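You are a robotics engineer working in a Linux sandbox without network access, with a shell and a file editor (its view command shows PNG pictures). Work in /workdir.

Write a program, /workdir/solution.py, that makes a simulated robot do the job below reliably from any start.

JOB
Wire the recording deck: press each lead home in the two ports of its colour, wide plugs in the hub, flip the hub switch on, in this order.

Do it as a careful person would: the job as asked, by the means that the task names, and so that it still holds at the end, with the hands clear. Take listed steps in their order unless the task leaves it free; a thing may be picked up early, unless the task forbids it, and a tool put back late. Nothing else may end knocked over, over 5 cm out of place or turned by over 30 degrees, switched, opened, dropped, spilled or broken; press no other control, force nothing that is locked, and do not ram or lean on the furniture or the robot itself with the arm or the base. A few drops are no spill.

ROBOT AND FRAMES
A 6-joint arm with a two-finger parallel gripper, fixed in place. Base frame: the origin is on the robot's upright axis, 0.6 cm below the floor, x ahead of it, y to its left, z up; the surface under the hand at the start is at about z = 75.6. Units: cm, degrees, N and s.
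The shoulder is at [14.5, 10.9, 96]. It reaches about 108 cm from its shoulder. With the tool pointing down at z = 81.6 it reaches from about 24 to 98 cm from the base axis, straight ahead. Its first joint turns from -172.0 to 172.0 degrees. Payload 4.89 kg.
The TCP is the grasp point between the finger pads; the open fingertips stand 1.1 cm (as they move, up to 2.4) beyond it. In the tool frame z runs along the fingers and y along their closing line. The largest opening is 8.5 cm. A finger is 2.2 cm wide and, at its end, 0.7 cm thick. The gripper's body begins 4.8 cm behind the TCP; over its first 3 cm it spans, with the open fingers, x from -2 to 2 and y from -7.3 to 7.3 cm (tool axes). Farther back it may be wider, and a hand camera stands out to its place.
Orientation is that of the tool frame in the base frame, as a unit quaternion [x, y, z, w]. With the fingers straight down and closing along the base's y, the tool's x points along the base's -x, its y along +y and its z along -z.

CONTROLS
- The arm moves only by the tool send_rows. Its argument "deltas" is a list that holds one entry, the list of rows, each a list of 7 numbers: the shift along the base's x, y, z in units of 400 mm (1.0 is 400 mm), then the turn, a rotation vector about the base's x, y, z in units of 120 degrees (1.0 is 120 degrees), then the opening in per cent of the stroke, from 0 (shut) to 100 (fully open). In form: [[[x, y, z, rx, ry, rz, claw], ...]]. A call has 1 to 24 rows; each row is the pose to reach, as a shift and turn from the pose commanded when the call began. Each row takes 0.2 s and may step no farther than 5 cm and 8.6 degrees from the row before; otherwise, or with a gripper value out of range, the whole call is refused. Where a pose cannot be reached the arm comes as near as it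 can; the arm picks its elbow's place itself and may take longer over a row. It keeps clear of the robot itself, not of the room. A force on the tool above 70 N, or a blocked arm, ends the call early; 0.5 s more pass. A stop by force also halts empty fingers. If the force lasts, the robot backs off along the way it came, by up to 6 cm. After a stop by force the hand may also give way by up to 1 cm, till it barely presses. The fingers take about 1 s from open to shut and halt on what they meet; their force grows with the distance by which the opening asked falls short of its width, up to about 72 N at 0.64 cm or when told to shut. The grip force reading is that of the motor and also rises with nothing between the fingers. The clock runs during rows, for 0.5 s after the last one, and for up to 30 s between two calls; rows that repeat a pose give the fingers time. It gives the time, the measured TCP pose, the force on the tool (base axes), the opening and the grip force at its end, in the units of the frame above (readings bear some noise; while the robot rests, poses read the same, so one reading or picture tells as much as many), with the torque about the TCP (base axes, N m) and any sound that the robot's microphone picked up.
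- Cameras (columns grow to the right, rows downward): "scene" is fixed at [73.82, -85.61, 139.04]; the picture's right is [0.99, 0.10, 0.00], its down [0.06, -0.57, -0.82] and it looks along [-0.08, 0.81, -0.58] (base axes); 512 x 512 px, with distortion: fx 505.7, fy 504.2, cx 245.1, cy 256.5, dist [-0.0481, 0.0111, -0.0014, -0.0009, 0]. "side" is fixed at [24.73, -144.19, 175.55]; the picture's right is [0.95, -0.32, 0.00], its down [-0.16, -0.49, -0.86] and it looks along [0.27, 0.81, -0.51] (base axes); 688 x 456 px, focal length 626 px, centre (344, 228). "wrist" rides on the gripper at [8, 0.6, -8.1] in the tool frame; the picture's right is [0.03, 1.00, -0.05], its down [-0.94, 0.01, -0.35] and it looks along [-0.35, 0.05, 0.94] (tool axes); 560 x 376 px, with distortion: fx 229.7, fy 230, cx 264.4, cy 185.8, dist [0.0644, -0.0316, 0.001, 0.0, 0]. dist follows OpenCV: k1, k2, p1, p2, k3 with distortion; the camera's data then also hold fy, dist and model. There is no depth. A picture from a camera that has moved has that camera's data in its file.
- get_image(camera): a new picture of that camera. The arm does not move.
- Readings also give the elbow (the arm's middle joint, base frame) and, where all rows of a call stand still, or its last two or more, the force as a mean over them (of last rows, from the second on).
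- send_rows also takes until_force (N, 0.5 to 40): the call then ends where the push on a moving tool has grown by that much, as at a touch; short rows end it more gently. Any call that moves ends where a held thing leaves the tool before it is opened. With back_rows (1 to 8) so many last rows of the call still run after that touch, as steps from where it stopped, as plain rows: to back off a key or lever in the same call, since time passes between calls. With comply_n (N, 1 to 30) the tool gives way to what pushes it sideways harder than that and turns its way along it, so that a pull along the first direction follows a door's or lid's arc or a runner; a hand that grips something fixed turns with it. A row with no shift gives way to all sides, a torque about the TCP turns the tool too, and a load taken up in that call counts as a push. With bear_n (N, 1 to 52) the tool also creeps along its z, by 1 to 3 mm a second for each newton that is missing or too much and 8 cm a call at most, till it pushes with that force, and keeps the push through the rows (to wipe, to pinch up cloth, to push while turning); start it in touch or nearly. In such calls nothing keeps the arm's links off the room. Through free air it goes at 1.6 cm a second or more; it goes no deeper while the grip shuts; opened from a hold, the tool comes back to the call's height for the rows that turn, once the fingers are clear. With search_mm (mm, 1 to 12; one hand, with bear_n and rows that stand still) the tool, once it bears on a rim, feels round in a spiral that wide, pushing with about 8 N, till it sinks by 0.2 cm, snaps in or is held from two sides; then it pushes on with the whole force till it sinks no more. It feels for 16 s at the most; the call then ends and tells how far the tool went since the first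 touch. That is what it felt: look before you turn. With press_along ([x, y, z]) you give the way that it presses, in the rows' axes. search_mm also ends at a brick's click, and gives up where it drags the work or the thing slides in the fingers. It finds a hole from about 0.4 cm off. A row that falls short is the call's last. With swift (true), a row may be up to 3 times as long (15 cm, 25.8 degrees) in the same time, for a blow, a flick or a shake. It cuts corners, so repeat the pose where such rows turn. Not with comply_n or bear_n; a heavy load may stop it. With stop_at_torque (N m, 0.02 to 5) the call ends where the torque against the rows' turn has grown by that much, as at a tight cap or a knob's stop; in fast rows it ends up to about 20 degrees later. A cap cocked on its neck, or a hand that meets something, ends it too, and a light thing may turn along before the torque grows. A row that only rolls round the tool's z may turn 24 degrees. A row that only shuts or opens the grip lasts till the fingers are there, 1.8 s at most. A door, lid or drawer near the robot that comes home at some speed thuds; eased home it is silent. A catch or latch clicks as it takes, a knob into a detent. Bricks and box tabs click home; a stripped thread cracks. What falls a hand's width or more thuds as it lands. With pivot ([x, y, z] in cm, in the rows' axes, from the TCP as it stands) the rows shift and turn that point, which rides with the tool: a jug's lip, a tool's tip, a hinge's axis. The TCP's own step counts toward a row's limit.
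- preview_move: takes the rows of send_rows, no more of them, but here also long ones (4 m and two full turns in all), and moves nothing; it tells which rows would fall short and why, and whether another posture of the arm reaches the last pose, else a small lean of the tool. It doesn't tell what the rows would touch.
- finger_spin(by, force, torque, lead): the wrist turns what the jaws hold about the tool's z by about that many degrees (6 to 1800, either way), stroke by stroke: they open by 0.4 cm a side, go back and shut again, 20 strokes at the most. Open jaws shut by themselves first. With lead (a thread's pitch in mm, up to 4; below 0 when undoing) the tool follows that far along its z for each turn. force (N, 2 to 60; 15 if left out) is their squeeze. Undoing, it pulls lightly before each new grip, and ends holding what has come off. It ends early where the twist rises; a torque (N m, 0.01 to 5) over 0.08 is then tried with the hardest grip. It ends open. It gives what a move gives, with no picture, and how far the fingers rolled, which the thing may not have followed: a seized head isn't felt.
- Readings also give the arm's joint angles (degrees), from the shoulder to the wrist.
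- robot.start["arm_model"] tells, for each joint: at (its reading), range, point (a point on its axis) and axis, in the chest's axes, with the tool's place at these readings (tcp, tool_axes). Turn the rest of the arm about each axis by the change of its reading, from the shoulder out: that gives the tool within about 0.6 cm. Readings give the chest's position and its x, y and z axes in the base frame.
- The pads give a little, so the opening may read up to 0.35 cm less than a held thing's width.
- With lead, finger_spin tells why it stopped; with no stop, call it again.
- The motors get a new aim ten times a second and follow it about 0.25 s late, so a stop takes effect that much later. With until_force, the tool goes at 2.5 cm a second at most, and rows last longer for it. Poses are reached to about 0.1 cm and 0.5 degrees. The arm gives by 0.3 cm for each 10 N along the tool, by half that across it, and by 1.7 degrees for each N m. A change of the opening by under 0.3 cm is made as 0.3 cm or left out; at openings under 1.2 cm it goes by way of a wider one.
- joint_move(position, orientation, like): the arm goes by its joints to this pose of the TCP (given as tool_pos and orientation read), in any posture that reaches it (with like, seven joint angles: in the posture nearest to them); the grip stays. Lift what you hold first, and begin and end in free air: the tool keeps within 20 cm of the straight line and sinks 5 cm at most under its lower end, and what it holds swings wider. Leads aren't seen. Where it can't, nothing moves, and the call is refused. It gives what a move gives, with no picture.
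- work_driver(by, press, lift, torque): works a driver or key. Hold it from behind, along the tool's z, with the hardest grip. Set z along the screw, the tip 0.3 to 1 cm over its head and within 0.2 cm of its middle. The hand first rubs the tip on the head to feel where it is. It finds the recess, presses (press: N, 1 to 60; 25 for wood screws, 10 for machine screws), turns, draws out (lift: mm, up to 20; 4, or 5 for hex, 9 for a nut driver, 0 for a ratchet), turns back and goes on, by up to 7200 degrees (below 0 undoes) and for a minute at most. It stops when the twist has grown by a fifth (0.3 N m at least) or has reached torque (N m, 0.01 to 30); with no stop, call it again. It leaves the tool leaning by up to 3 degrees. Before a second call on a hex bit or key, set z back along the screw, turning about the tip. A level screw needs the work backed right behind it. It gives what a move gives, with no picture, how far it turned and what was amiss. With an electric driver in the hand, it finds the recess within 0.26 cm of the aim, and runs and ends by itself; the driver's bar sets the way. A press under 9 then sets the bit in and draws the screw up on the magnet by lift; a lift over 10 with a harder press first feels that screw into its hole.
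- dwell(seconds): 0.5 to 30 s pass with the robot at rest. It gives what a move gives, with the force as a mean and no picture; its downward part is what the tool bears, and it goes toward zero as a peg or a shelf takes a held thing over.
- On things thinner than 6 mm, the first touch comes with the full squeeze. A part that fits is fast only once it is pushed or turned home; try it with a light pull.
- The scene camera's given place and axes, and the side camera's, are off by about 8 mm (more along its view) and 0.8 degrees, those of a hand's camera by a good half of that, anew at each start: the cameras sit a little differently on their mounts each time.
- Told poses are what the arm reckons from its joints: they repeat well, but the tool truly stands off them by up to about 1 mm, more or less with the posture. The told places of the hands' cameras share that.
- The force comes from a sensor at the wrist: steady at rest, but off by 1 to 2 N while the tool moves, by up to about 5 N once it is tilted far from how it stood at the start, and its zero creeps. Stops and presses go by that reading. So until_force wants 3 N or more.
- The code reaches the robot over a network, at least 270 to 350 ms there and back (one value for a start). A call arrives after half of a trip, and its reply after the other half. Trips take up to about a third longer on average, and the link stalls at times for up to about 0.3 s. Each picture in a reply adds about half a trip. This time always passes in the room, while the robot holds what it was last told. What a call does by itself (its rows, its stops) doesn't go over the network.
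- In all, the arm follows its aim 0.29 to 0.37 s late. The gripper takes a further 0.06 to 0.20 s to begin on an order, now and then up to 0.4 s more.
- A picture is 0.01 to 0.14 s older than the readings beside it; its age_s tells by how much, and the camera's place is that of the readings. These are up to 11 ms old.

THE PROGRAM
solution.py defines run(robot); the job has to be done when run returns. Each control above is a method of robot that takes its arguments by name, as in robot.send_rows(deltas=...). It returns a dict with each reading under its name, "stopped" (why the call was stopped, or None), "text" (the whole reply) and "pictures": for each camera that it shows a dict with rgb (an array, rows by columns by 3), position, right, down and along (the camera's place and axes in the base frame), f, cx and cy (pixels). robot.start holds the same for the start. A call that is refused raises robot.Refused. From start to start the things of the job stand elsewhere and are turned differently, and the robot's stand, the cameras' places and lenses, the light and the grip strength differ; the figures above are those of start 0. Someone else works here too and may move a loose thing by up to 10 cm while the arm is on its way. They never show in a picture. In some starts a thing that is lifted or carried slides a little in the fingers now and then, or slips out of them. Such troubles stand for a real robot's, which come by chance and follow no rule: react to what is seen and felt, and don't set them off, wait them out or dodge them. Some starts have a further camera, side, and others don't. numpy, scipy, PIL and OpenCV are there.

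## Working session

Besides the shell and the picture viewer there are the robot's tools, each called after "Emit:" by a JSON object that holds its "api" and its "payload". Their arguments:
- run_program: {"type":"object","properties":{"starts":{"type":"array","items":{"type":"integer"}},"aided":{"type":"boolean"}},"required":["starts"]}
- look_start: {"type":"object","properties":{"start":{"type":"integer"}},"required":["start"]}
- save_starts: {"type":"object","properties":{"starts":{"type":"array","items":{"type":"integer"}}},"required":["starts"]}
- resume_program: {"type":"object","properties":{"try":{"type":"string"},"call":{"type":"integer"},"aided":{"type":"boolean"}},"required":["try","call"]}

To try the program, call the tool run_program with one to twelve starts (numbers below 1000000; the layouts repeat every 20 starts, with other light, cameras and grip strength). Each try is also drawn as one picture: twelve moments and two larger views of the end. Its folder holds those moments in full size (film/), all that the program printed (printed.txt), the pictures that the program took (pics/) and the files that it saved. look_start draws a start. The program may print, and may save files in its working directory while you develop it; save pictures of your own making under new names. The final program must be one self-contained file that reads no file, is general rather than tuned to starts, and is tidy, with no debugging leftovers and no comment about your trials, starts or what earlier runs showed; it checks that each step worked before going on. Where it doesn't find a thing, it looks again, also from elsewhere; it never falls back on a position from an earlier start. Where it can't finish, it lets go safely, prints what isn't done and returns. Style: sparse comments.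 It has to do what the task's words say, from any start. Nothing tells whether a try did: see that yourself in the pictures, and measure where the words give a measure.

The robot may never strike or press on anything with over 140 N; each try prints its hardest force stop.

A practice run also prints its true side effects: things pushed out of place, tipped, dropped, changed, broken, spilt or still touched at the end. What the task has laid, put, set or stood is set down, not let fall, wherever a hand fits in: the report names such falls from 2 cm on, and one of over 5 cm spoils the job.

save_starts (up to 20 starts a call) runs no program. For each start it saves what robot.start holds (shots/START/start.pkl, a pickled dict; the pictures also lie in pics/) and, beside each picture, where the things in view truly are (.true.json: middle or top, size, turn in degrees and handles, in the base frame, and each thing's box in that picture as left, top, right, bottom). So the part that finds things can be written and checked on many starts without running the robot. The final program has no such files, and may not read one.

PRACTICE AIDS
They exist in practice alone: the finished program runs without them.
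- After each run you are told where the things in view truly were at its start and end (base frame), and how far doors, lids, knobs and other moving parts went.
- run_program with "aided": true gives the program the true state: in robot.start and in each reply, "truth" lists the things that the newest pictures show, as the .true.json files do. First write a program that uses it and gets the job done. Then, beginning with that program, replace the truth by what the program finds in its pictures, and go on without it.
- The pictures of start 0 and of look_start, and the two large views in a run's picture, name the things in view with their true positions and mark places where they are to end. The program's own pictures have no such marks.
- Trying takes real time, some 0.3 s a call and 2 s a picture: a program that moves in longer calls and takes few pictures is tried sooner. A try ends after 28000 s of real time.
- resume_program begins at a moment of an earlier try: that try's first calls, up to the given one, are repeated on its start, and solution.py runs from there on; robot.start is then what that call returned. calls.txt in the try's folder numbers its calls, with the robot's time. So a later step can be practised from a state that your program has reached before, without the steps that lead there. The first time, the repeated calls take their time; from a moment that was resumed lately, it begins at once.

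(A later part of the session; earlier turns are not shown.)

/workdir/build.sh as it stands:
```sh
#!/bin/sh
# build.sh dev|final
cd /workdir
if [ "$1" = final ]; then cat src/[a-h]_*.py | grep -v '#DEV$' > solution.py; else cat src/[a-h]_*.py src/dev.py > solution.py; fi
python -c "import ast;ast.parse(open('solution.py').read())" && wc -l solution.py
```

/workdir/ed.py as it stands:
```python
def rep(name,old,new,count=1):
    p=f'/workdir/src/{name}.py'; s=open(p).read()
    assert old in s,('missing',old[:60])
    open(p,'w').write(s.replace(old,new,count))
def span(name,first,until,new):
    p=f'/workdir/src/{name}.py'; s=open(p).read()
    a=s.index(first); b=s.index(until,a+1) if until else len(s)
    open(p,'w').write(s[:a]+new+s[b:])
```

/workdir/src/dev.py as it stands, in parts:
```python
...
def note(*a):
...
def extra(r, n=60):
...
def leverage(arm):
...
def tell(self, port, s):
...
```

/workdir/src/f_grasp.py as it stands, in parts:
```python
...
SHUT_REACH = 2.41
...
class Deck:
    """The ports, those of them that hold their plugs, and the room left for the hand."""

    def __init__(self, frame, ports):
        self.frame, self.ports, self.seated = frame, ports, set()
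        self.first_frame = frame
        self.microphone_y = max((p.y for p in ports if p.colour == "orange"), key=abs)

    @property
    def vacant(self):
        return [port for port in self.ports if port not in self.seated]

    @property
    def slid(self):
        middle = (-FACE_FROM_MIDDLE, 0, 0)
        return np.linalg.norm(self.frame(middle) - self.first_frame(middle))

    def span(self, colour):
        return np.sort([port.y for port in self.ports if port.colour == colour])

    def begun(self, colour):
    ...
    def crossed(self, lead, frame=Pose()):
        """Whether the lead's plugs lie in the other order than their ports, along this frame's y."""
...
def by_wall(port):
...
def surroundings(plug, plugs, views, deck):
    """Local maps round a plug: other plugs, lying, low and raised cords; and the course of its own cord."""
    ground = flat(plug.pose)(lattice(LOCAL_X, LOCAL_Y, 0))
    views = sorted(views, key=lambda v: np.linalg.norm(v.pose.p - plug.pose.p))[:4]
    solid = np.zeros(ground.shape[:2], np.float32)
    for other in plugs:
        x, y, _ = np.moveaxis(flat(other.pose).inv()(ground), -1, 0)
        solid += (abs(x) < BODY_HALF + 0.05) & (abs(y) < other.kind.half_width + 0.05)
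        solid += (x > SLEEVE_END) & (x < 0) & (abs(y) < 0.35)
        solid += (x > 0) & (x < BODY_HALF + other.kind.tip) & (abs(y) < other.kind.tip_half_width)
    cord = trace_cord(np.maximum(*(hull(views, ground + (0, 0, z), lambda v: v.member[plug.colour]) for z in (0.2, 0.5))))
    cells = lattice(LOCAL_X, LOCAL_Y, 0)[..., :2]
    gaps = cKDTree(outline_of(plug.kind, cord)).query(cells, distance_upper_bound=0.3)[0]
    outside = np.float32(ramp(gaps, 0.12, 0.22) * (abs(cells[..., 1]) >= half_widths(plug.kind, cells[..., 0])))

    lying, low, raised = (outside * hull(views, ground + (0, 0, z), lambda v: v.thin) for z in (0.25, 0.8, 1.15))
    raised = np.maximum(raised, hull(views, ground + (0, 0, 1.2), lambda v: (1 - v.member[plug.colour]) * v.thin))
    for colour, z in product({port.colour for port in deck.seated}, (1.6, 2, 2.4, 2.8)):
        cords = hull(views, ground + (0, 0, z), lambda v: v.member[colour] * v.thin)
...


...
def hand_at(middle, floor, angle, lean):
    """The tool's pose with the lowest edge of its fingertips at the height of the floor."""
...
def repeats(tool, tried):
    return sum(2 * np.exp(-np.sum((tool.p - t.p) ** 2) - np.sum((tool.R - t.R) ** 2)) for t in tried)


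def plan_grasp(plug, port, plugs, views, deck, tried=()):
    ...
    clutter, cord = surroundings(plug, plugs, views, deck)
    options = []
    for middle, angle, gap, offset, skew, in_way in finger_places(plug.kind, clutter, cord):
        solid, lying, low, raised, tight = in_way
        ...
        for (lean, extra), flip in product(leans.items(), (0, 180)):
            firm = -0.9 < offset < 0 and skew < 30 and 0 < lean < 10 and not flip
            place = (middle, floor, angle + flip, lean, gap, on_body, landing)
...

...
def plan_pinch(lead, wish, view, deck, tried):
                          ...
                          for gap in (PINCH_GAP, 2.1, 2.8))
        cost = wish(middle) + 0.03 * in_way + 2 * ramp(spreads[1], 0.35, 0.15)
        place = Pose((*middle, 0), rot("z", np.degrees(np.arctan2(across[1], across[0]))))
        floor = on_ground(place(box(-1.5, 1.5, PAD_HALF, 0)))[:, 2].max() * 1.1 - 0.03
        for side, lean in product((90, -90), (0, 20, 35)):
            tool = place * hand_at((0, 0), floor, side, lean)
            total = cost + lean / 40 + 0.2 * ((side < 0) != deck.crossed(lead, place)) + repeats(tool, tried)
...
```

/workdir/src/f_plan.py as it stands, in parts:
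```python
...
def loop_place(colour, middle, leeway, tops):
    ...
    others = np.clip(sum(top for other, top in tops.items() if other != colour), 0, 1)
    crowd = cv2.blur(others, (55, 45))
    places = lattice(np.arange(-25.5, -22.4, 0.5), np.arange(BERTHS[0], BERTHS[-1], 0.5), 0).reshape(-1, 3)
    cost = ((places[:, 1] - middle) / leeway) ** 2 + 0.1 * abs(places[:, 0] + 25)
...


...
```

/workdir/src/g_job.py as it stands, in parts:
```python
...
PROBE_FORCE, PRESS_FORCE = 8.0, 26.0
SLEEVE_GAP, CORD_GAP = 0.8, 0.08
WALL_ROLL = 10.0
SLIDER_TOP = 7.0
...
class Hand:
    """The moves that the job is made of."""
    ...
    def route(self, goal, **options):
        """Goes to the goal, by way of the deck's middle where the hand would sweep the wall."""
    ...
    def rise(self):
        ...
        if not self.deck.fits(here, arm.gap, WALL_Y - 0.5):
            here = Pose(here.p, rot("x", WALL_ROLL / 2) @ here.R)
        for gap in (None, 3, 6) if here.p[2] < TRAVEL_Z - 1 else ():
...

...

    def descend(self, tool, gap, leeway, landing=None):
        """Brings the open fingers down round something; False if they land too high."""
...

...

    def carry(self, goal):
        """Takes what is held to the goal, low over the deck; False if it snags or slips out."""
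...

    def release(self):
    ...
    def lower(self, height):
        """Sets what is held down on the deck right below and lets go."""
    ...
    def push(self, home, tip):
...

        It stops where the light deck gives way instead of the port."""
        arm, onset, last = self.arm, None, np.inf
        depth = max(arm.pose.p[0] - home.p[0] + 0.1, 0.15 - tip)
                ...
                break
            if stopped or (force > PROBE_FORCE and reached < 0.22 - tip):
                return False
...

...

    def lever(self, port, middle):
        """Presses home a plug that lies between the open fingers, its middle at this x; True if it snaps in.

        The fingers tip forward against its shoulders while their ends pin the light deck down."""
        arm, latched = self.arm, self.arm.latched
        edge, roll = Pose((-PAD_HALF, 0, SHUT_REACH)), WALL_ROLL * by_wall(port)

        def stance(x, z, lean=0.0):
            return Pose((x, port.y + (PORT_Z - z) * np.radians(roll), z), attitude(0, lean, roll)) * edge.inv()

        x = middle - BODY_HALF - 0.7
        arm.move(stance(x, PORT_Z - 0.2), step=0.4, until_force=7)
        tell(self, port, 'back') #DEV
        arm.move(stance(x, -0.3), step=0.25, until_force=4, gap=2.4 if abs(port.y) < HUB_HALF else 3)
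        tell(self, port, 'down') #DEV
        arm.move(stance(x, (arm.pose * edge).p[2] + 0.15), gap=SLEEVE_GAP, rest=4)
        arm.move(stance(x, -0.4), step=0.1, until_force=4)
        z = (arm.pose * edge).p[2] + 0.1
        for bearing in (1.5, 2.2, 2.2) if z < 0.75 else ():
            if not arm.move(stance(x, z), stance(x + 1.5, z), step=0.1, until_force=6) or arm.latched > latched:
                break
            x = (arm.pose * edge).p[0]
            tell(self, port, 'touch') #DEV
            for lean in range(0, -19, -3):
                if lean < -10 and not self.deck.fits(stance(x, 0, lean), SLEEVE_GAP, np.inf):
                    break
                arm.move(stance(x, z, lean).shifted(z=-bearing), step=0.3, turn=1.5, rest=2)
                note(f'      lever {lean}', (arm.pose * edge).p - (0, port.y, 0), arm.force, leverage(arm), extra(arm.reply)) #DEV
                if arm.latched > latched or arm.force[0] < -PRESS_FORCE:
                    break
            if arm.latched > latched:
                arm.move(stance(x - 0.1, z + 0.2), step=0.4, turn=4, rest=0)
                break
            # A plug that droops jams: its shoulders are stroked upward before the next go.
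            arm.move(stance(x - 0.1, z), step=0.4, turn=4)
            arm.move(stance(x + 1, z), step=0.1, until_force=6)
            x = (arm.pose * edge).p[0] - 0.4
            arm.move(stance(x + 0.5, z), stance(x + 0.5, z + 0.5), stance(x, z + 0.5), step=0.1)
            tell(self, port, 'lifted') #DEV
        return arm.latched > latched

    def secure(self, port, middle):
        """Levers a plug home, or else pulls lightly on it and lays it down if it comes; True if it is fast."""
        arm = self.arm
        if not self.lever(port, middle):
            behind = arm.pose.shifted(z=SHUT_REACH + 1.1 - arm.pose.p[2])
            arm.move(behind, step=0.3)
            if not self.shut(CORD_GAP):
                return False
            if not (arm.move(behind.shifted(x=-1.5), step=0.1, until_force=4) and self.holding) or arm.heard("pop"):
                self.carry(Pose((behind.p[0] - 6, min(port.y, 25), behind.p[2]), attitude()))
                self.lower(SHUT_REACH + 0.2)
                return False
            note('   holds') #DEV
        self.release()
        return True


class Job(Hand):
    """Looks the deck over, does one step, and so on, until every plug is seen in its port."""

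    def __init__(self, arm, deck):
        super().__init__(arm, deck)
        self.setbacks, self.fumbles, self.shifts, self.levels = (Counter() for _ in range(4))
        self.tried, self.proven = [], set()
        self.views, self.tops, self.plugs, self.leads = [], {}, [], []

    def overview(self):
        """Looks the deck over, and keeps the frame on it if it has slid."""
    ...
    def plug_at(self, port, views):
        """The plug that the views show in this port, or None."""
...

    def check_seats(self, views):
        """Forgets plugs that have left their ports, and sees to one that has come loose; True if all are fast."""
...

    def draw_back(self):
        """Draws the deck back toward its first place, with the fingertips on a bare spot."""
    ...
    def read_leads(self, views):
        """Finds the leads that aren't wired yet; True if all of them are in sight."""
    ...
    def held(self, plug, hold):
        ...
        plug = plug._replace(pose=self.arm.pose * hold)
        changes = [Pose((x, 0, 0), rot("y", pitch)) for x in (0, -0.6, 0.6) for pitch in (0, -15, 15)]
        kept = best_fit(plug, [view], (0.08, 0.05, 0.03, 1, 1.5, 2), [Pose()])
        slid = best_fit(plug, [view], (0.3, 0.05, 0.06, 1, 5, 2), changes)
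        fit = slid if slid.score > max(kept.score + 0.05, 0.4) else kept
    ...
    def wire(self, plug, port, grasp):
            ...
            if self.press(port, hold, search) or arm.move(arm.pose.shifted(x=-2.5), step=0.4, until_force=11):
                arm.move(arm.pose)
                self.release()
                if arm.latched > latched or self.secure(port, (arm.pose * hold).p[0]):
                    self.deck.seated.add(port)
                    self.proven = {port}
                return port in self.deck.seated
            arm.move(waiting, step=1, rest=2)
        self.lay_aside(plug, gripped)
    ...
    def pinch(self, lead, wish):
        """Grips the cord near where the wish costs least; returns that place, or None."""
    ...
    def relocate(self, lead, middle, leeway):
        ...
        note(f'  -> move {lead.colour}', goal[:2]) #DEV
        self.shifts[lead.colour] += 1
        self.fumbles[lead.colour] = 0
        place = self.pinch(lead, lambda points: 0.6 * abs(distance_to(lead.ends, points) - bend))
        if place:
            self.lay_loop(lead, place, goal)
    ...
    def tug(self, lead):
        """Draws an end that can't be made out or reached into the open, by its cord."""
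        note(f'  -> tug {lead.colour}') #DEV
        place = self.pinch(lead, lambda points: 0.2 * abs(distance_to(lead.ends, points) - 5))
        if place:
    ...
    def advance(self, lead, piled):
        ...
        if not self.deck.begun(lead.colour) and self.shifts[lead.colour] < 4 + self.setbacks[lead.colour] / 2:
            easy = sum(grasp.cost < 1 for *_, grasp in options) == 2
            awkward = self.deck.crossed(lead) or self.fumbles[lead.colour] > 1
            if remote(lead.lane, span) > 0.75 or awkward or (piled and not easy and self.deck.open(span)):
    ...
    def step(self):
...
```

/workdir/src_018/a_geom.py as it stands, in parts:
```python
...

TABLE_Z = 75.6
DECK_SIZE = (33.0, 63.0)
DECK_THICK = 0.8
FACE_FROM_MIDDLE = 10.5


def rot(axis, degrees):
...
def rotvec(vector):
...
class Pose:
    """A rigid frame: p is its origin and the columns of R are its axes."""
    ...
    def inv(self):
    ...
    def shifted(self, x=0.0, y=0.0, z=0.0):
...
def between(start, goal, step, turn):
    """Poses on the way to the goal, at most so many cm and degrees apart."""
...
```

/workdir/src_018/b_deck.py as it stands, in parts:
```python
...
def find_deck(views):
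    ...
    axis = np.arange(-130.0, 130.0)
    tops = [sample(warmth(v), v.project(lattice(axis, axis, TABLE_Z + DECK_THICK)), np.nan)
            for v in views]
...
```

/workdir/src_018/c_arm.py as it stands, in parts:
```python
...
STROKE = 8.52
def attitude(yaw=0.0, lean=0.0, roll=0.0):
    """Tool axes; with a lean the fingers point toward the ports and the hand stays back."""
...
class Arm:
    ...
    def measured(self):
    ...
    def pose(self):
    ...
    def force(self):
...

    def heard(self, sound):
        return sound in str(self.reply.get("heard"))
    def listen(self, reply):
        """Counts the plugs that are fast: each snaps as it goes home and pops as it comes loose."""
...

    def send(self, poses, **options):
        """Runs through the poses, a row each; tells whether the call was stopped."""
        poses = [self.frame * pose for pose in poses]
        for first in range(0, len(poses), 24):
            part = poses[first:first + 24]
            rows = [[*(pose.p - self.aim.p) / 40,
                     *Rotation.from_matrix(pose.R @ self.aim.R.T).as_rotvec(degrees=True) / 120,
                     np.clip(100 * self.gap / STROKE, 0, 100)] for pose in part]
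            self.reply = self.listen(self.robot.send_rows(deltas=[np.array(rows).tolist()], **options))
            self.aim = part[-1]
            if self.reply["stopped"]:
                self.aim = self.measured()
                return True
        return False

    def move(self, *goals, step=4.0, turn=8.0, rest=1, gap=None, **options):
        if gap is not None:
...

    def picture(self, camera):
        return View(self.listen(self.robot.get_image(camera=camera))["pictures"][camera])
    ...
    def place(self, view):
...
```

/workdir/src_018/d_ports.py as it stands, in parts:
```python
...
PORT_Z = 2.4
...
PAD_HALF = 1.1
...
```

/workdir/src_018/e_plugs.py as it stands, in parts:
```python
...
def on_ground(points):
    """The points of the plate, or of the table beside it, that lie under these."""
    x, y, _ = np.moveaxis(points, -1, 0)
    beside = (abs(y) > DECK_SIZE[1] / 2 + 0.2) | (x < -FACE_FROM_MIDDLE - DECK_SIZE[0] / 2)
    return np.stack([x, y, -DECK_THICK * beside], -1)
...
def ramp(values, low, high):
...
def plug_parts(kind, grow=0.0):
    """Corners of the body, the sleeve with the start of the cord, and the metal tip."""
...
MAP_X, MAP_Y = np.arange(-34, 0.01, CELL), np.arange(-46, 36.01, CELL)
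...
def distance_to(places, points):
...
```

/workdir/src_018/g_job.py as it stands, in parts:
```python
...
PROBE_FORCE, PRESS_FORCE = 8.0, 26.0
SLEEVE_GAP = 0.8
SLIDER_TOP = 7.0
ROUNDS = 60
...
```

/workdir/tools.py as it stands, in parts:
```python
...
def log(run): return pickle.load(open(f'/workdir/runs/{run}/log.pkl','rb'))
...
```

```bash
cd /workdir && cat rp.py tools.py rd.sh; python pu.py 026 | head -120
```

```text
from tools import *
import sys,time,glob
class Stop(Exception): pass
class Replay:
    class Refused(Exception): pass
    def __init__(s,run,upto=10**9):
        s.L=log(run); s.start=s.L[0][2]; s.i=0; s.upto=upto
    def get(s,i):
        r=dict(s.L[i][2])
        if r.get('pictures'): r['pictures']={c:{**p,'rgb':cv2.imdecode(p['rgb'],1)} for c,p in r['pictures'].items()}
        return r
    def __getattr__(s,name):
        def call(**kw):
            s.i+=1
            if s.i>s.upto or s.i>=len(s.L): raise Stop
            assert s.L[s.i][0]==name,(s.i,name,s.L[s.i][0])
            return s.get(s.i)
        return call
exec(open('/workdir/solution.py').read())
_D['notes']=sys.stdout; _D['save']=False
def sheet(run,kind,n,lo=0,hi=10**9,scale=1,every=1):
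    fs=[f for f in sorted(glob.glob(f'/workdir/runs/{run}/d*.jpg')) if any(k in f for k in kind.split()) and lo<=int(f.split('/')[-1][1:5])<=hi][::every]
    ims=[]
    for f in fs:
        im=np.array(Image.open(f)); im=cv2.resize(im,None,fx=scale,fy=scale,interpolation=cv2.INTER_AREA)
        if 'round' not in f: cv2.putText(im,f.split('/')[-1][1:5],(3,12),0,.4,(255,255,255))
        ims.append(im)
    return grid(ims,n)
import os,re
def setup(run):
    R=Replay(run); arm=Arm.__new__(Arm); arm.latched=0; c=f'/workdir/runs/{run}/cal.pkl'
    C=pickle.load(open(c,'rb')); arm.mount_fix=Pose(*C['fix']); arm.told_mount=Pose(*C['told']); NV=7 if int(run[:3])>15 else 4
    ports=[Port(k,LEADS[k][int(abs(y)>HUB_HALF)],y) for k,y in C['ports']]
    deck=Deck(Pose(),ports)
    def view(i):
        n,p,Rm,seated=[f for f in C['frames'] if f[0]<=i+2*NV-2][-1]
        deck.frame=arm.frame=Pose(p,Rm); deck.seated={ports[k] for k in seated}
        r=R.get(i); v=View(r['pictures']['wrist']); arm.reply=[x[2] for x in R.L[:i] if 'opening' in x[2]][-1]; v.gap=arm.reply['opening']; return arm.place(v)
    rounds=[int(x) for x in re.findall(r'round \d+ call (\d+)',open(f'/workdir/runs/{run}/notes.txt').read())]
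    view.all=lambda c:[view(i) for i in range(c-2*NV+2,c+1,2)]
    return R,arm,deck,view,rounds
def stack(*ims):
    o=np.zeros((sum(i.shape[0] for i in ims),max(i.shape[1] for i in ims),3),np.uint8); y=0
    for i in ims: o[y:y+i.shape[0],:i.shape[1]]=i; y+=i.shape[0]
    return o
import pickle, numpy as np, cv2, json
from PIL import Image
def start(i): return pickle.load(open(f'/workdir/shots/{i}/start.pkl','rb'))
def grid(ims,n):
    h=max(i.shape[0] for i in ims); w=max(i.shape[1] for i in ims)
    r=(len(ims)+n-1)//n
    o=np.zeros((r*h,n*w,3),np.uint8)
    for k,i in enumerate(ims):
        if i.ndim==2: i=np.dstack([i]*3)
        o[k//n*h:k//n*h+i.shape[0],k%n*w:k%n*w+i.shape[1]]=i
    return o
def up(i,s): return cv2.resize(i,None,fx=s,fy=s,interpolation=cv2.INTER_CUBIC)
def save(i,n): Image.fromarray(i).save('/workdir/tmp/'+n+'.png')
def K(p): return np.array([[p['f'],0,p['cx']],[0,p.get('fy',p['f']),p['cy']],[0,0,1.]])
def Rc(p): return np.array([p['right'],p['down'],p['along']],float)
def ray(p,uv):
    n=cv2.undistortPoints(np.array(uv,float).reshape(-1,1,2),K(p),np.array(p.get('dist',np.zeros(5)),float)).reshape(-1,2)
    return np.c_[n,np.ones(len(n))]@Rc(p)
def onz(p,uv,z):
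    d=ray(p,uv); o=np.array(p['position']); return o+d*((z-o[2])/d[:,2:3])
def log(run): return pickle.load(open(f'/workdir/runs/{run}/log.pkl','rb'))
def pics(L,c='wrist'): return [r['pictures'][c] for n,k,r in L[1:] if c in r.get('pictures',{})]
def u8(x): return np.clip(np.nan_to_num(x),0,255).astype(np.uint8)
#!/bin/sh
# rd.sh run call : one round's notes
awk -v c="$2" '/^round /{p=($4==c)} p' /workdir/runs/$1/notes.txt | grep -v '^   [wnr][A-Z](' | cut -c1-${3:-150}
026_start0
 nG14 -0.4:6 j0.2:5 +  s0.0 | wG8 -0.7:5 -0.4:9 +  s0.0 | nY21 -0.5:5 j0.1:5 +  s0.0 | wY5 -0.6:4 -0.5:8 +  s0.0 | wR2 -0.6:4 -0.4:9 j0.1:2 +  s0.0 | nR28 -0.4:6 j0.2:2 +  s0.0 | wW-8 -0.6:2 -0.3:9 +  s0.0 |
026_start1
 wG8 -0.6:6 -0.5:10 j0.1:5 +  s0.0 | nG14 -0.4:9 j0.1:3 +  s0.0 | wY5 -0.6:5 -0.5:10 j0.1:3 +  s0.0 | nY21 -0.5:7 j0.1:4 +  s0.0 | wR2 -0.6:6 -0.5:10 j0.0:3 +  s0.0 | nR28 -0.4:5 0.3:7  L3 -15 P42! s0.7 | nR28 -0.7:3 -0.5:7 0.2:7  L3 -15 P39! s0.5 | nR28 -0.5:7 0.1:7  L2 -3 P42+ s0.6 | wW-8 -0.5:11 j-0.1:7 -0.0:14 0.3:13  L3 -9 P21! s0.5 | nW-14 -0.7:3 -0.5:8 j0.1:6 +  s0.0 | wW-8 -0.4:10 j-0.0:4 0.1:13  L3 -15 P19! s0.3 | wW-8 -0.4:12 j0.1:4 0.1:12  L3 -12 P14! s0.3 | wW-8 -1.1:8 -0.9:14 -0.2:7 j0.2:4 +  s0.0 | rO-5 -0.8:5 -0.5:6 +  s0.0 | rO-20 -1.0:2 -0.6:5 -0.5:7 j0.2:3 +  s0.0 | rB-2 -0.6:3 -0.3:8 j0.2:3 +  s0.0 | rB-27 -0.3:12 0.2:5   s1.1 | rB-27 -0.6:4 -0.4:9 j-0.1:6 0.1:10  L2 -9 P39+ s0.6 |
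026_start3
 nG14 -0.4:5 +  s0.0 | wG8 -0.6:5 -0.4:10 j0.1:3 +  s0.2 | wY5 -0.6:6 -0.4:11 j-0.0:6 +  s0.0 | nY21 -0.5:5 j0.2:3 +  s0.0 | nR28 -0.4:3 -0.2:8 j0.5:-3 0.5:6  L1 -6 P11+ s0.7 | wR2 -0.7:5 -0.4:8 j0.0:4 +  s0.0 | wW-8 -0.6:4 -0.5:10 j0.1:3 +  s0.0 | nW-14 -0.5:5 j0.1:4 +  s0.0 | rO-5 -0.8:4 -0.5:4 j0.1:5 +  s0.0 | rO-20 -0.8:4 -0.4:5 0.3:9  L2 -3 P12+ s0.7 | rB-27 -0.6:2 -0.3:7 +  s0.3 | rB-2 -0.6:5 -0.4:10 j0.1:3 +  s-0.2 |
026_start4
 nG14 -0.5:7 0.2:6  L3 -9 P4! s0.8 | wG8 -0.7:5 -0.4:10 +  s0.0 | nG14 -0.4:6 j0.3:-3 0.3:6  L1 -9 P13+ s0.8 | wW-8 -0.7:4 -0.5:9 +  s0.0 | nW-14 -0.4:3 -0.2:8 +  s0.4 | wY5 -0.6:6 -0.3:9 +  s0.2 | nY21 -0.7:2 -0.4:7 j0.3:-3 0.3:6  L1 -9 P11+ s0.8 | rO-20 -0.7:3 -0.5:8 0.2:6  L2 -3 P19+ s0.8 | rO-5 -1.1:3 -0.7:3 -0.5:9 j0.1:2 +  s0.0 | rB-27 -0.6:5 0.3:3  L3 -9 P7! s1.1 | rB-27 -0.7:6 -0.4:7 j0.3:-2 0.3:6  L1 -9 P14+ s0.9 | rB-2 -0.7:5 -0.5:8 0.2:6  L3 -9 P22! s0.8 | rB-2 -0.6:6 -0.4:10 0.3:5  L3 -15 P14! s1.1 | rB-2 -0.6:3 -0.4:8 0.2:5  L3 -15 P17! s0.8 |
026_start7
 wG8 -0.6:5 -0.4:10 j0.0:4 +  s0.0 | nG14 -0.4:5 +  s0.3 | nW-14 -0.4:4 j0.2:3 +  s0.0 | wW-8 -0.6:5 -0.4:10 j0.1:4 +  s0.0 | wY5 -0.6:5 -0.4:10 j0.1:2 +  s0.0 | nY21 -0.4:4 -0.2:10 0.4:8  L1 -9 P35+ s0.7 |
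026_start14
 nG14 -0.5:6 j0.0:2 +  s0.0 | wG8 -0.6:6 -0.5:9 j0.0:6 +  s0.0 | wY5 -0.6:5 -0.4:10 j0.0:5 +  s0.0 | nY21 -0.5:8 j0.1:2 +  s0.0 | nR28 -0.4:3 -0.2:9 0.4:9   s0.7 | wW-8 -0.6:7 -0.4:11 j0.1:6 +  s0.0 | nW-14 -0.5:5 j0.1:3 +  s0.0 | rO-5 -1.1:3 -0.9:7 -0.5:7 j0.1:2 +  s0.0 | rO-20 -0.7:3 -0.5:8 j0.1:2 0.2:11  L2 -9 P30+ s0.8 | wR2 -0.6:4 -0.5:9 j0.1:3 +  s0.0 |
026_start15
 wG8 -0.6:4 -0.4:8 j0.1:3 +  s0.0 | nG14 -0.4:5 j0.1:11 +  s0.0 | nY21 -0.4:4 j0.1:10 +  s0.0 | wY5 -0.6:4 -0.3:8 j0.1:7 +  s0.0 | nR27 -0.4:3 -0.2:8 j0.2:7 +  s0.0 | wR2 -0.5:4 j0.1:3 +  s0.0 | wW-8 -0.6:4 -0.3:7 j0.1:8 +  s0.0 | nW-14 -0.4:4 j0.1:7 +  s0.0 | rO-5 -0.8:3 -0.4:3 -0.1:5 j0.2:13 +  s0.0 | rO-20 -0.7:16 -0.5:20 j0.0:2 0.1:14  L1 -9 P2! s1.0 | rO-20 -1.0:13 -0.4:7 0.1:11  L3 -9 P36! s0.2 | rB-27 -0.5:3 -0.3:5 j0.2:7 +  s0.0 | rB-2 -0.3:6 j0.2:4 +  s0.0 |
026_start16
 nG14 -0.5:8 j-0.0:5 +  s0.0 | wG8 -0.7:6 -0.5:13 j-0.0:5 +  s0.0 | wY5 -0.7:6 -0.5:11 j-0.1:8 +  s0.0 | nY21 -0.5:7 +  s0.0 | nR28 -0.5:4 j0.1:4 +  s0.0 | wR2 -0.7:3 -0.5:8 +  s0.0 | wW-8 -0.7:5 -0.5:11 j0.0:3 +  s0.0 | nW-14 -0.5:5 j0.1:5 +  s0.0 | rO-20 -0.8:6 -0.5:6 j0.1:3 +  s0.0 |
```

```bash
cd /workdir && cp -r src src_026 && python - <<'E'
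from tools import *
import glob
for r in ['026_start1','026_start3','026_start15','018_start3']:
    L=log(r)
    o=[(i,x[2]['opening'],round(x[2]['gripper_force'])) for i,x in enumerate(L) if x[0]=='send_rows' and x[1]['deltas'][0][-1][6]==0 and x[2]['opening']<0.5]
    print(r,o[:14])
    print([ (i,x[2]['stopped'],x[2]['opening']) for i,x in enumerate(L) if x[0]=='send_rows' and x[2]['stopped'] and 'left' in x[2]['stopped']][:5])
    print([(x[2]['opening'],round(x[2]['gripper_force'])) for i,x in enumerate(L) if x[0]=='send_rows' and x[1]['deltas'][0][-1][6]==0 and x[2]['opening']>1][::25])
L=log('028_start4')
print([(round(x[1]['deltas'][0][-1][6]*.0852,2),x[2]['opening'],round(x[2]['gripper_force'])) for x in L if x[0]=='send_rows'][-12:])
E
python lv.py 026 | cut -c1-200 | head -50
```

```text
026_start1 [(208, 0.0, 18), (1300, 0.0, 21), (1301, 0.0, 21), (1302, 0.0, 21), (1303, 0.0, 21), (1304, 0.0, 21), (1305, 0.0, 21)]
[(614, 'stopped in row 5: the held thing left the tool; the commanded pose is now the measured one', 0.8), (622, 'stopped in row 6: the held thing left the tool; the commanded pose is now the measured one', 0.88)]
[(1.68, 28), (1.68, 28), (1.32, 28), (1.32, 28), (1.68, 28), (1.72, 28), (1.2, 28), (1.2, 28)]
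026_start3 [(773, 0.0, 56), (774, 0.0, 56), (775, 0.0, 55), (776, 0.0, 55), (777, 0.0, 56), (778, 0.0, 56)]
[]
[(1.29, 71), (1.68, 71), (1.71, 72), (1.29, 72), (1.2, 72), (1.2, 72)]
026_start15 [(948, 0.0, 23), (949, 0.0, 24), (950, 0.0, 23), (951, 0.0, 23), (952, 0.0, 23), (953, 0.0, 23)]
[(145, 'stopped in row 3: the held thing left the tool; the commanded pose is now the measured one', 0.51), (170, 'stopped in row 1: the held thing left the tool; the commanded pose is now the measured one', 0.47), (174, 'stopped in row 9: the held thing left the tool; the commanded pose is now the measured one', 0.51), (852, 'stopped in row 5: the held thing left the tool; the commanded pose is now the measured one', 0.82)]
[(1.68, 29), (1.29, 29), (1.68, 30), (1.29, 29), (1.21, 29), (1.21, 28)]
018_start3 [(51, 0.2, 72), (52, 0.2, 72), (53, 0.17, 72), (54, 0.11, 72), (55, 0.11, 72), (56, 0.11, 72), (57, 0.11, 72), (58, 0.11, 71), (80, 0.25, 72), (81, 0.17, 72), (82, 0.17, 71), (83, 0.11, 72), (84, 0.11, 72), (85, 0.08, 72)]
[]
[(1.29, 72), (1.68, 72), (1.68, 72)]
[(0.0, 1.27, 28), (0.0, 1.27, 29), (0.0, 1.27, 29), (0.0, 1.27, 29), (0.0, 1.27, 28), (0.0, 1.27, 29), (1.05, 1.27, 16), (1.05, 1.27, 15), (1.05, 1.27, 15), (1.05, 1.27, 15), (1.05, 1.27, 16), (1.05, 1.27, 16)]
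1 419 nR 27.5 held 0. 2.1 0.66 0.59 -0.14 89 F -7 -1 1 | back x-1.15 z2.3 y6 t3 | down x-1.14 z1.9 y7 t16 | touch x-1.09 z1.8 y-1 t20 FAIL 3
1 500 nR 27.5 held 0.04 0.4 0.62 0.58 -0.17 90 F -7 -1 1 | back x-1.27 z2.3 y6 t3 | down x-1.26 z2.1 y8 t10 | touch x-1.30 z2.0 y-1 t12 FAIL 3
1 582 nR 27.5 held 0.3 1.2 0.66 0.58 -0.19 90 F -7 -1 1 | back x-1.31 z2.3 y6 t5 | down x-1.30 z2.1 y8 t11 | touch x-1.35 z2.0 y-1 t12 OK 2
1 639 wW -8.5 held 0.29 13.1 0.40 0.29 -0.37 90 F -13 1 -4 | back x-2.62 z0.5 y-9 t0 | down x-2.62 z0.5 y-9 t0 | touch x-1.69 z0.6 y-7 t0 FAIL 3
1 753 wW -8.5 held 0.4 13.8 0.41 0.27 -0.4 90 F -13 0 -3 | back x-2.52 z0.5 y1 t0 | down x-2.52 z0.5 y1 t0 | touch x-1.90 z0.6 y1 t1 FAIL 3
1 837 wW -8.5 held 0.38 12.2 0.46 0.33 -0.45 90 F -12 -0 -5 | back x-2.57 z0.5 y1 t0 | down x-2.57 z0.5 y1 t0 | touch x-1.94 z0.6 y1 t0 FAIL 3
1 1113 rB -27.2 held  F -5 2 -1 FAIL 0
1 1191 rB -27.2 held  F -10 1 -3 OK 2
3 413 nR 27.5 held 0.05 0.5 0.60 0.56 -0.14 90 F -6 0 2 | back x-1.04 z2.4 y-0 t0 | down x-1.04 z2.4 y1 t0 | touch x-1.04 z2.3 y-0 t1 OK 1
3 624 rO -20.5 held 0.03 -0.2 0.46 0.41 -0.2 86 F -9 1 5 | back x-0.96 z2.5 y-0 t-4 | down x-0.89 z2.5 y-0 t-4 | touch x-0.89 z2.5 y1 t-2 OK 2
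4 196 nG 14.5 held 0.01 0.8 0.64 0.61 -0.05 90 F -6 -0 2 | back x-2.39 z0.4 y-14 t0 | down x-2.39 z0.4 y-14 t0 | touch x-1.32 z0.4 y-11 t-1 FAIL 3
4 308 nG 14.5 held -0.03 0.5 0.58 0.56 0.01 90 F -6 -0 2 | back x-1.11 z2.2 y-1 t2 | down x-1.11 z2.2 y-1 t2 | touch x-1.11 z2.1 y-1 t5 OK 1
4 518 nY 21.0 held -0.06 -0.2 0.73 0.73 0.02 90 F -6 1 1 | back x-1.05 z2.2 y11 t4 | down x-1.05 z2.2 y11 t4 | touch x-1.08 z2.1 y1 t6 OK 1
4 598 rO -20.5 held -0.01 0.1 0.53 0.52 0.62 90 F -6 2 2 | back x-0.83 z2.4 y1 t0 | down x-0.83 z2.4 y1 t0 | touch x-0.83 z2.4 y1 t1 OK 2
4 716 rB -27.2 held  F -3 0 -0 FAIL 3
4 794 rB -27.2 held  F -6 -0 2 OK 1
4 926 rB -1.7 held  F -6 0 -0 FAIL 3
4 1088 rB -1.7 held  F -5 -0 -1 FAIL 3
4 1197 rB -1.7 held  F -5 -1 1 FAIL 3
7 691 nY 21.0 held -0. 1.9 0.69 0.67 -0.19 87 F -8 -0 2 | back x-1.26 z2.3 y1 t2 | down x-1.26 z2.3 y2 t2 | touch x-1.26 z2.3 y-0 t4 OK 1
14 416 nR 27.5 held 0.07 0.3 0.66 0.57 -0.13 90 F -9 -1 1 FAIL 0
14 843 rO -20.5 held 0.05 -0.6 0.55 0.54 0.55 90 F -11 -1 3 | back x-1.03 z2.2 y-1 t3 | down x-1.03 z2.2 y-1 t3 | touch x-1.03 z2.2 y0 t3 OK 2
15 646 rO -20.5 held 0.02 0.4 0.38 0.28 0.14 72 F -14 2 -1 | back x-1.24 z0.6 y-18 t0 | down x-1.24 z0.8 y-18 t7 | touch x-1.14 z0.8 y-17 t8 FAIL 1
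15 740 rO -20.5 held 0.13 0.4 0.43 0.43 -0.37 94 F -11 -2 -3 | back x-1.23 z2.3 y-1 t3 | down x-1.23 z2.3 y-1 t3 | touch x-1.23 z2.3 y-1 t3 FAIL 3
15 816 aG 14.5 held  F  | back x-1.52 z2.4 y6 t2 | down x-1.52 z2.4 y6 t2 | touch x-1.29 z2.3 y0 t3 FAIL 3
```

```bash
cd /workdir && python - <<'E'
from ed import *
rep('a_geom','DECK_THICK = 0.8','DECK_THICK = 1.2')
rep('a_geom','TABLE_Z = 75.6\n','DECK_Z = 76.4\n')
rep('b_deck','TABLE_Z + DECK_THICK','DECK_Z',9)
rep('a_geom','FACE_FROM_MIDDLE = 10.5\n','FACE_FROM_MIDDLE = 10.5\nNEAR_EDGE = -26.2\n')
rep('e_plugs','(abs(y) > DECK_SIZE[1] / 2 + 0.2) | (x < -FACE_FROM_MIDDLE - DECK_SIZE[0] / 2)','(abs(y) > DECK_SIZE[1] / 2 + 0.2) | (x < NEAR_EDGE - 0.2)')

span('c_arm','    def send(','    def picture(','''    def send(self, poses, gaps=None, **options):
        """Runs through the poses, a row each; tells whether the call was stopped."""
        aims = list(zip([self.frame * pose for pose in poses], gaps or [self.gap] * len(poses)))
        for first in range(0, len(aims), 24):
            part = aims[first:first + 24]
            rows = [[*(pose.p - self.aim.p) / 40,
                     *Rotation.from_matrix(pose.R @ self.aim.R.T).as_rotvec(degrees=True) / 120,
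                     np.clip(100 * gap / STROKE, 0, 100)] for pose, gap in part]
            self.reply = self.listen(self.robot.send_rows(deltas=[np.array(rows).tolist()], **options))
            self.aim, self.gap = part[-1]
            if self.reply["stopped"]:
                self.aim = self.measured()
                return True
        return False

    def move(self, *goals, step=4.0, turn=8.0, rest=1, gap=None, **options):
        """Goes through the goals; a stop for a lost load is passed over while the fingers still hold it."""
        if gap is not None:
            self.gap = gap
        here, poses = self.frame.inv() * self.aim, []
        for goal in goals:
            poses += between(here, goal, step, turn)
            here = goal
        stopped = self.send(poses + [here] * rest, **options)
        if stopped and poses and self.holding and "left the tool" in self.reply["stopped"]:
            done = np.argmin([np.linalg.norm(p.p - self.pose.p) + np.linalg.norm(p.R - self.pose.R) for p in poses])
            return self.move(*poses[done + 1:], step=1.01 * step, turn=1.01 * turn, rest=max(rest, 1), **options)
        return stopped

''')
rep('c_arm','''    def heard(self''','''    @property
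    def holding(self):
        return self.gap == 0 and self.reply["opening"] > 0.02

    def heard(self''')
# f_grasp
rep('f_grasp','''    solid = np.zeros(ground.shape[:2], np.float32)
''','''    solid = np.float32(on_ground(ground)[..., 2] > ground[..., 2] + 0.1)
''')
rep('f_grasp','"""Local maps round a plug: other plugs, lying,','"""Local maps round a plug: solid things, lying,')
rep('f_grasp','''    return sum(2 * np.exp(-np.sum((tool.p - t.p) ** 2) - np.sum((tool.R - t.R) ** 2)) for t in tried)''',
'''    apart = [(np.sum((tool.p - t.p) ** 2), np.sum((tool.R - t.R) ** 2)) for t in tried]
    return sum(1.4 * np.exp(-shift - turn) + 0.7 * np.exp(-shift / 4) for shift, turn in apart)''')
rep('f_grasp','''    options = []
    for middle, angle, gap''','''    options, on_deck = [], not on_ground(plug.pose(plug_parts(plug.kind)[0] / 2))[:, 2].any()
    for middle, angle, gap''')
rep('f_grasp','firm = -0.9 < offset','firm = on_deck and -0.9 < offset')
rep('f_grasp','''+ 2 * ramp(spreads[1], 0.35, 0.15)
''','''+ 2 * ramp(spreads[1], 0.35, 0.15) + 1.5 * ramp(spreads[0], 0.04, 0.08)
''')
rep('f_grasp','''[:, 2].max() * 1.1 - 0.03
''','''[:, 2].max()
        cost += 1.5 * (floor - on_ground(place.p)[2])
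''')
rep('f_plan','''    crowd = cv2.blur(others, (55, 45))
''','''    crowd = cv2.blur(np.maximum(others, np.float32(0.5 * (abs(MAP_Y) > DECK_SIZE[1] / 2 - 0.5))), (55, 45))
''')
E
grep -n "CORD_GAP\|SLEEVE_GAP\|holding\|DECK_THICK" src/[a-h]_*.py
```

```text
src/a_geom.py:19:DECK_THICK = 1.2
src/c_arm.py:41:    def holding(self):
src/c_arm.py:77:        if stopped and poses and self.holding and "left the tool" in self.reply["stopped"]:
src/e_plugs.py:30:    return np.stack([x, y, -DECK_THICK * beside], -1)
src/e_plugs.py:54:    rim = deck_outline(1.2) - (FACE_FROM_MIDDLE, 0, DECK_THICK)
src/g_job.py:10:SLEEVE_GAP, CORD_GAP = 0.8, 0.08
src/g_job.py:88:            if not self.descend(landing, CORD_GAP, 0.3):
src/g_job.py:104:        if self.holding:
src/g_job.py:110:    def holding(self):
src/g_job.py:111:        return self.arm.reply["opening"] > self.arm.gap + 0.06 and self.arm.gap <= CORD_GAP
src/g_job.py:132:        if self.holding:
src/g_job.py:236:        arm.move(stance(x, (arm.pose * edge).p[2] + 0.15), gap=SLEEVE_GAP, rest=4)
src/g_job.py:245:                if lean < -10 and not self.deck.fits(stance(x, 0, lean), SLEEVE_GAP, np.inf):
src/g_job.py:268:            if not self.shut(CORD_GAP):
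src/g_job.py:270:            if not (arm.move(behind.shifted(x=-1.5), step=0.1, until_force=4) and self.holding) or arm.heard("pop"):
src/g_job.py:342:        if self.descend(tool, CORD_GAP, 0.2):
src/g_job.py:395:        leeway, gap = (0.45, 0) if grasp.on_body else (0.25, CORD_GAP)
src/g_job.py:467:        return place if self.descend(tool, gap, 0.5) and self.shut(CORD_GAP) else None
```

```bash
cd /workdir && python - <<'E'
from ed import *
span('c_arm','    def send(','    def move(','''    def send(self, poses, **options):
        """Runs through the poses, a row each; tells whether the call was stopped."""
        poses = [self.frame * pose for pose in poses]
        for first in range(0, len(poses), 24):
            part = poses[first:first + 24]
            rows = [[*(pose.p - self.aim.p) / 40,
                     *Rotation.from_matrix(pose.R @ self.aim.R.T).as_rotvec(degrees=True) / 120,
                     np.clip(100 * self.gap / STROKE, 0, 100)] for pose in part]
            self.reply = self.listen(self.robot.send_rows(deltas=[np.array(rows).tolist()], **options))
            self.aim = part[-1]
            if self.reply["stopped"]:
                self.aim = self.measured()
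                return True
        return False

''')
g='g_job'
rep(g,'SLEEVE_GAP, CORD_GAP = 0.8, 0.08\nWALL_ROLL = 10.0','SLEEVE_GAP = 0.8\nWALL_ROLL = 5.0')
rep(g,'WALL_ROLL / 2','WALL_ROLL')
span(g,'    def descend(','    def carry(','''    def descend(self, tool, gap, leeway, landing=None, to_touch=False):
        """Brings the open fingers down round something; False if they land too high."""
        arm = self.arm
        if landing:
            if not self.descend(landing, 0, 0.3):
                return False
            stopped = arm.move(tool.shifted(z=landing.p[2] - tool.p[2]), step=0.3, until_force=6)
            arm.move(gap=gap, rest=4)
        else:
            self.route(tool.shifted(z=5.5), gap=gap, rest=0 if arm.gap < gap + 3.5 else 3)
            stopped = arm.move(tool.shifted(z=1.2), step=0.5, rest=0, until_force=6)
        if not (stopped or arm.move(tool, step=0.25, until_force=5)) and to_touch:
            arm.move(tool.shifted(z=-0.35), step=0.1, until_force=3)
        note('   landed', arm.pose.p - tool.p, extra(arm.reply)) #DEV
        return arm.pose.p[2] - tool.p[2] < leeway

    def shut(self):
        """Shuts the fingers; True if they hold something."""
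        self.arm.move(gap=0, rest=3)
        note('   shut', self.arm.reply['opening'], self.arm.reply['gripper_force'], extra(self.arm.reply)) #DEV
        if not self.arm.holding:
            self.release()
        return self.arm.holding

''')
rep(g,'        if self.holding:\n            self.lower','        if self.arm.holding:\n            self.lower')
rep(g,'arm, onset, last = self.arm, None, np.inf','arm, onset, last = self.arm, None, 0')
rep(g,'reached < 0.22 - tip):','reached < max(0.22 - tip, -0.85)):')
span(g,'    def lever(','\n\nclass Job','''    def lever(self, port, middle):
        """Presses home the held plug, its middle at this place; tells whether it is left in its port.

        The fingers take its rear end, or its sleeve, and tip forward while their ends pin the light
        deck down. If it doesn't snap in, it is pulled at, and laid down if it comes."""
        arm, latched = self.arm, self.arm.latched
        width, strength = arm.reply["opening"], arm.reply["gripper_force"]
        place = Pose((*middle[:2], PORT_Z), rotvec((arm.pose.R[2, 1], 0, 0))) * Pose((0, 0, -PORT_Z))
        edge = Pose((-PAD_HALF, 0, SHUT_REACH))

        def stance(x, z, lean=0.0):
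            return place * Pose((x, 0, z), attitude(0, lean)) * edge.inv()

        def tips():
            return place.inv()(arm.pose(edge.p))

        light = width - max(17 / strength - 0.15, 0.12)
        for x, gap, bearing in ((-0.65, light, 1.4), (-1.9, SLEEVE_GAP, 2.1), (-0.4, 0, 2.1)):
            arm.move(arm.pose, gap=width + 0.7, rest=2)
            tell(self, port, 'open') #DEV
            arm.move(stance(x, max(tips()[2], 0.3)), stance(x, 0), step=0.4, turn=4, until_force=8)
            tell(self, port, 'down') #DEV
            arm.move(gap=gap, rest=3)
            tell(self, port, f'shut {gap:.2f} {arm.reply["opening"]} {arm.reply["gripper_force"]}') #DEV
            if gap == SLEEVE_GAP:
                arm.move(stance(x, 0.2), stance(x + 1.1, 0.2), step=0.1, until_force=5)
                x = tips()[0] - 0.15
            elif arm.reply["opening"] < width - 0.08:
                self.release()
                return False
            for lean in range(0, -19, -3):
                arm.move(stance(x + 0.15, 0, lean).shifted(z=-bearing), step=0.3, turn=1.5, rest=2)
                note(f'      lever {lean}', tips(), arm.force, leverage(arm), extra(arm.reply)) #DEV
                if arm.latched > latched:
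                    arm.move(arm.pose, gap=width + 0.7, rest=2)
                    arm.move(stance(x - 0.1, 0.4), step=0.4, turn=4, rest=0)
                    return True
                if arm.force[0] < -PRESS_FORCE:
                    break
            tell(self, port, 'end') #DEV
        arm.move(stance(x, 0).shifted(z=-bearing), stance(x, 0.2), step=0.4, turn=3)
        tell(self, port, 'reversed') #DEV
        if arm.move(stance(x - 2.2, 0.2), step=0.15, until_force=7):
            self.release()
            return True
        self.carry(Pose((-11, min(port.y, 25), 0.5), attitude(0, -22)) * edge.inv())
        self.lower(arm.pose.p[2] - 0.4)
        return False
''')
rep(g,'self.tried, self.proven = [], set()','self.tried, self.stuck = [], set()')
span(g,'    def check_seats(','    def draw_back(','''    def secure(self, port, middle):
        """Levers a held plug home and notes what has become of it."""
        latched = self.arm.latched
        self.stuck.discard(port)
        self.deck.seated.discard(port)
        if self.lever(port, middle):
            self.deck.seated.add(port)
            if self.arm.latched <= latched:
                self.stuck.add(port)

    def check_seats(self, views):
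        """Forgets plugs that have left their ports, and sees to one that is loose; True if all are fast."""
        found = {port: plug for port in self.deck.seated if (plug := self.plug_at(port, views))}
        self.deck.seated = set(found)
        if self.arm.latched >= len(found):
            self.arm.latched, self.stuck = len(found), set()
            return True
        port = min(found, key=lambda p: found[p].pose.p[0] - 0.5 * (p in self.stuck) + 0.2 * self.shifts[p])
        self.shifts[port] += 1
        note(f'  -> again {port.colour} {port.y:.1f}', round(found[port].pose.p[0], 2)) #DEV
        middle = (found[port].pose.p[0], port.y, PORT_Z)
        tool = Pose(middle, rot("x", WALL_ROLL * by_wall(port))) * hand_at((-0.45, 0), -0.45, 0, 8)
        if self.descend(tool, 2 * port.kind.half_width + 0.8, 0.3) and self.shut():
            self.secure(port, middle)
        return False

''')
rep(g,'self.descend(tool, CORD_GAP, 0.2)','self.descend(tool, 0, 0.2)')
rep(g,'''        leeway, gap = (0.45, 0) if grasp.on_body else (0.25, CORD_GAP)
        if self.descend(grasp.tool, grasp.gap + 0.05, leeway, grasp.landing) and self.shut(gap):''',
'''        leeway = 0.45 if grasp.on_body else 0.25
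        if self.descend(grasp.tool, grasp.gap + 0.05, leeway, grasp.landing, not grasp.on_body) and self.shut():''')
rep(g,'self.descend(tool, gap, 0.5) and self.shut(CORD_GAP)','self.descend(tool, gap, 0.5, to_touch=True) and self.shut()')
rep(g,'''        changes = [Pose((x, 0, 0), rot("y", pitch)) for x in (0, -0.6, 0.6) for pitch in (0, -15, 15)]
''','')
rep(g,'(0.3, 0.05, 0.06, 1, 5, 2), changes)','(0.3, 0.05, 0.05, 1, 1.5 if plug.colour == "white" else 3, 2),\n                        [Pose((x, 0, 0)) for x in (0, -0.6, 0.6)])')
rep(g,'''                arm.move(arm.pose)
                self.release()
                if arm.latched > latched or self.secure(port, (arm.pose * hold).p[0]):
                    self.deck.seated.add(port)
                    self.proven = {port}
                return port in self.deck.seated
''','''                if arm.latched > latched:
                    self.deck.seated.add(port)
                    arm.move(arm.pose)
                    self.release()
                elif arm.reply["opening"] > 1:
                    self.secure(port, arm.pose(hold.p))
                else:
                    break
                return port in self.deck.seated
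''')
rep(g,'''        self.shifts[lead.colour] += 1
        self.fumbles[lead.colour] = 0
''','''        self.shifts[lead.colour] += 1
        self.fumbles[lead.colour] = 0
        self.laid.add(lead.colour)
''')
rep(g,'self.tried, self.stuck = [], set()','self.tried, self.stuck, self.laid = [], set(), set()')
rep(g,'''        place = self.pinch(lead, lambda points: 0.2 * abs(distance_to(lead.ends, points) - 5))''','''        self.laid.discard(lead.colour)
        place = self.pinch(lead, lambda points: 0.2 * abs(distance_to(lead.ends, points) - 6))''')
rep(g,'''            easy = sum(grasp.cost < 1 for *_, grasp in options) == 2
            awkward = self.deck.crossed(lead) or''','''            easy, hidden = sum(grasp.cost < 1 for *_, grasp in options) == 2, len(lead.plugs) < 2
            if hidden and lead.colour in self.laid:
                return self.tug(lead)
            awkward = hidden or self.deck.crossed(lead) or''')
E
cat > src/x11.py <<'E'
def push2(self, home, tip):
    arm = self.arm
    for depth in (-0.65, -0.3, 0, 0.3):
        arm.move(home.shifted(x=depth), step=0.2, rest=2)
        note(f'      {depth:.2f}', arm.pose.p - home.p, arm.force, arm.reply['opening'], extra(arm.reply))
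    return True
Hand.push = push2
def experiment(job):
    job.read_leads(job.overview()); job.step()
E
python sm.py 026 | cut -c1-900; python mkres.py x11 1 018_start4:196 018_start3:388
```

```text
026_start0 45:mG22 76:mB-27 107:mO-27 138:mW-22f 166:mG12!shut 189:mG12!shut 212:mG12!shut 235:mG12f nG+J wG+J 331:mY17f 360:wYb2.3> nY+J wY+J 454:mR-0f wR+J nRP+J 554:nW!landed 576:nW2.0P!landed 601:mW-10 632:tW 658:wW1.2P!landed 683:wW2.3P!landed 705:mW-10 736:nWb2.6> wW+J 797:tW!shut 821:tW!shut 844:tW!shut 867:tW!shut 890:end  one: a round blue plug is not in its port.
Not done: the hub is not switched on.
026_start1 45:mG21f 74:mB-27 105:mO-26 136:mW-16 wG+J 201:nG0.9!shut nG+J 258:mY21f wY+J nY+J 354:mR6f wR+J 419:nRL!shut 500:nRL!shut nR1.4+L 639:wWL!shut nW+J 753:wWL!shut 837:wW0.7L!shut wW1.9+JS 960:rOb2.6> rO+J rO+J 1057:rB!landed rB+J 1113:rBS!shut 1164:rBc3.0> rB+L 1253:dB 1274:dB 1295:end  
026_start3 45:mG26f 74:mB-27 105:mO-27 136:mW-16 167:mG12 nG+J wG+J 265:mY21!shut 288:mY21f wY+J nY+J 384:mR0f nR+L wR+J wW+J nW+J 562:rOb2.3> rO+J rO+L rB+J rBP+J 768:end  
026_start4 45:mG26f 74:mB-27 105:mR-27f 134:mW-16 165:mG12 196:nGL!shut wG+J nG+L wW+J nW+J 424:mO-1 455:mY22f wY+J nY+L 566:mR26 rOP+L 660:dB rO+J 716:rBL!shut rB+L 843:rBP!landed 868:rB1.7P!shut 895:rB1.1P>!shut 926:rB1.4PL!shut 1011:rBb2.0> 1038:rBP!landed 1063:rB2.0P!landed 1088:rB1.8PL!shut 1175:dB 1197:rBL!shut 1281:end  one: a narrow red plug is not in its port.
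Not done: the hub is not switched on.
026_start7 45:mG24!shut 68:mG25!shut 91:mG24!shut 114:mG24!shut 137:mG24!shut 160:mG24!shut 183:mG24!shut 206:mG24!shut 229:mG25!shut 252:mG24!shut 275:mB-27 306:mO-27 337:mW-12!shut 360:nGTHUD#!shut wG1.1P+J nG+J 458:nWb2.7> nW+J wW+J 552:mY24!shut 575:mY23!shut 598:mY22!shut 621:mY22 wYP+J nY1.6+L 740:mR-0!shut 763:mR-0!shut 786:mR0G 812:mR-0G 838:mR-2f 868:end  one: a narrow red plug is not in its port.
Not done: the hub is not switched on.
026_start14 45:mG26f 74:mO26 106:mB-27 137:mO-27!shut 160:mO-27 191:mW-16 222:mG12 nG+J wG+J 320:mY23f wY+J nY+J 416:nR!shut wW+J nW+J 527:rOb3.0> rO+J 589:rO!landed 611:rO1.5!landed 633:rO2.5P!landed 658:rO2.4!landed 680:rO1.5!landed 702:rOb2.8!landed 724:rO2.7P!landed 749:rO3.1!landed 772:rO2.7!landed 794:rOb3.4!landed 816:rOb3.7> rO+L wR+J 937:end  one: a narrow red plug is not in its port.
Not done: the hub is not switched on.
026_start15 45:mG20f 73:mB-27 104:mO-27 135:mW-16f 163:mW-24f wG+J nG+J 257:mW-11 288:mR-10f 318:mY20f nY+J wYP+J nR+J wR+J 484:mW-12 wW+J nW+J 583:rOb2.3> rO+J 646:rOSL!shut 709:rO1.1P>!shut 740:rOL 816:aGL rB+J rB+J 943:end  
026_start16 45:mG26f 74:mB-27 105:mO-27 136:mW-15 167:mR-4f 196:mG12 nG+J wG+J 294:mY22f wY+J nY+J nR+J wR+J wW+J nW+J rO+J 559:rO1.7!landed 581:rO2.0!landed 603:rO2.8!landed 625:tO!landed 646:rO2.9!landed 670:rOb3.1!landed 694:rO!close 713:rOb4.3!shut 738:rO1.9!landed 760:rO1.9#!shut 786:rO1.3!landed 808:rO2.3!landed 830:rO3.3!landed 852:rOb3.4> 881:end  one: a round blue plug is not in its port.
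Not done: the hub is not switched on.
1910 solution.py
```

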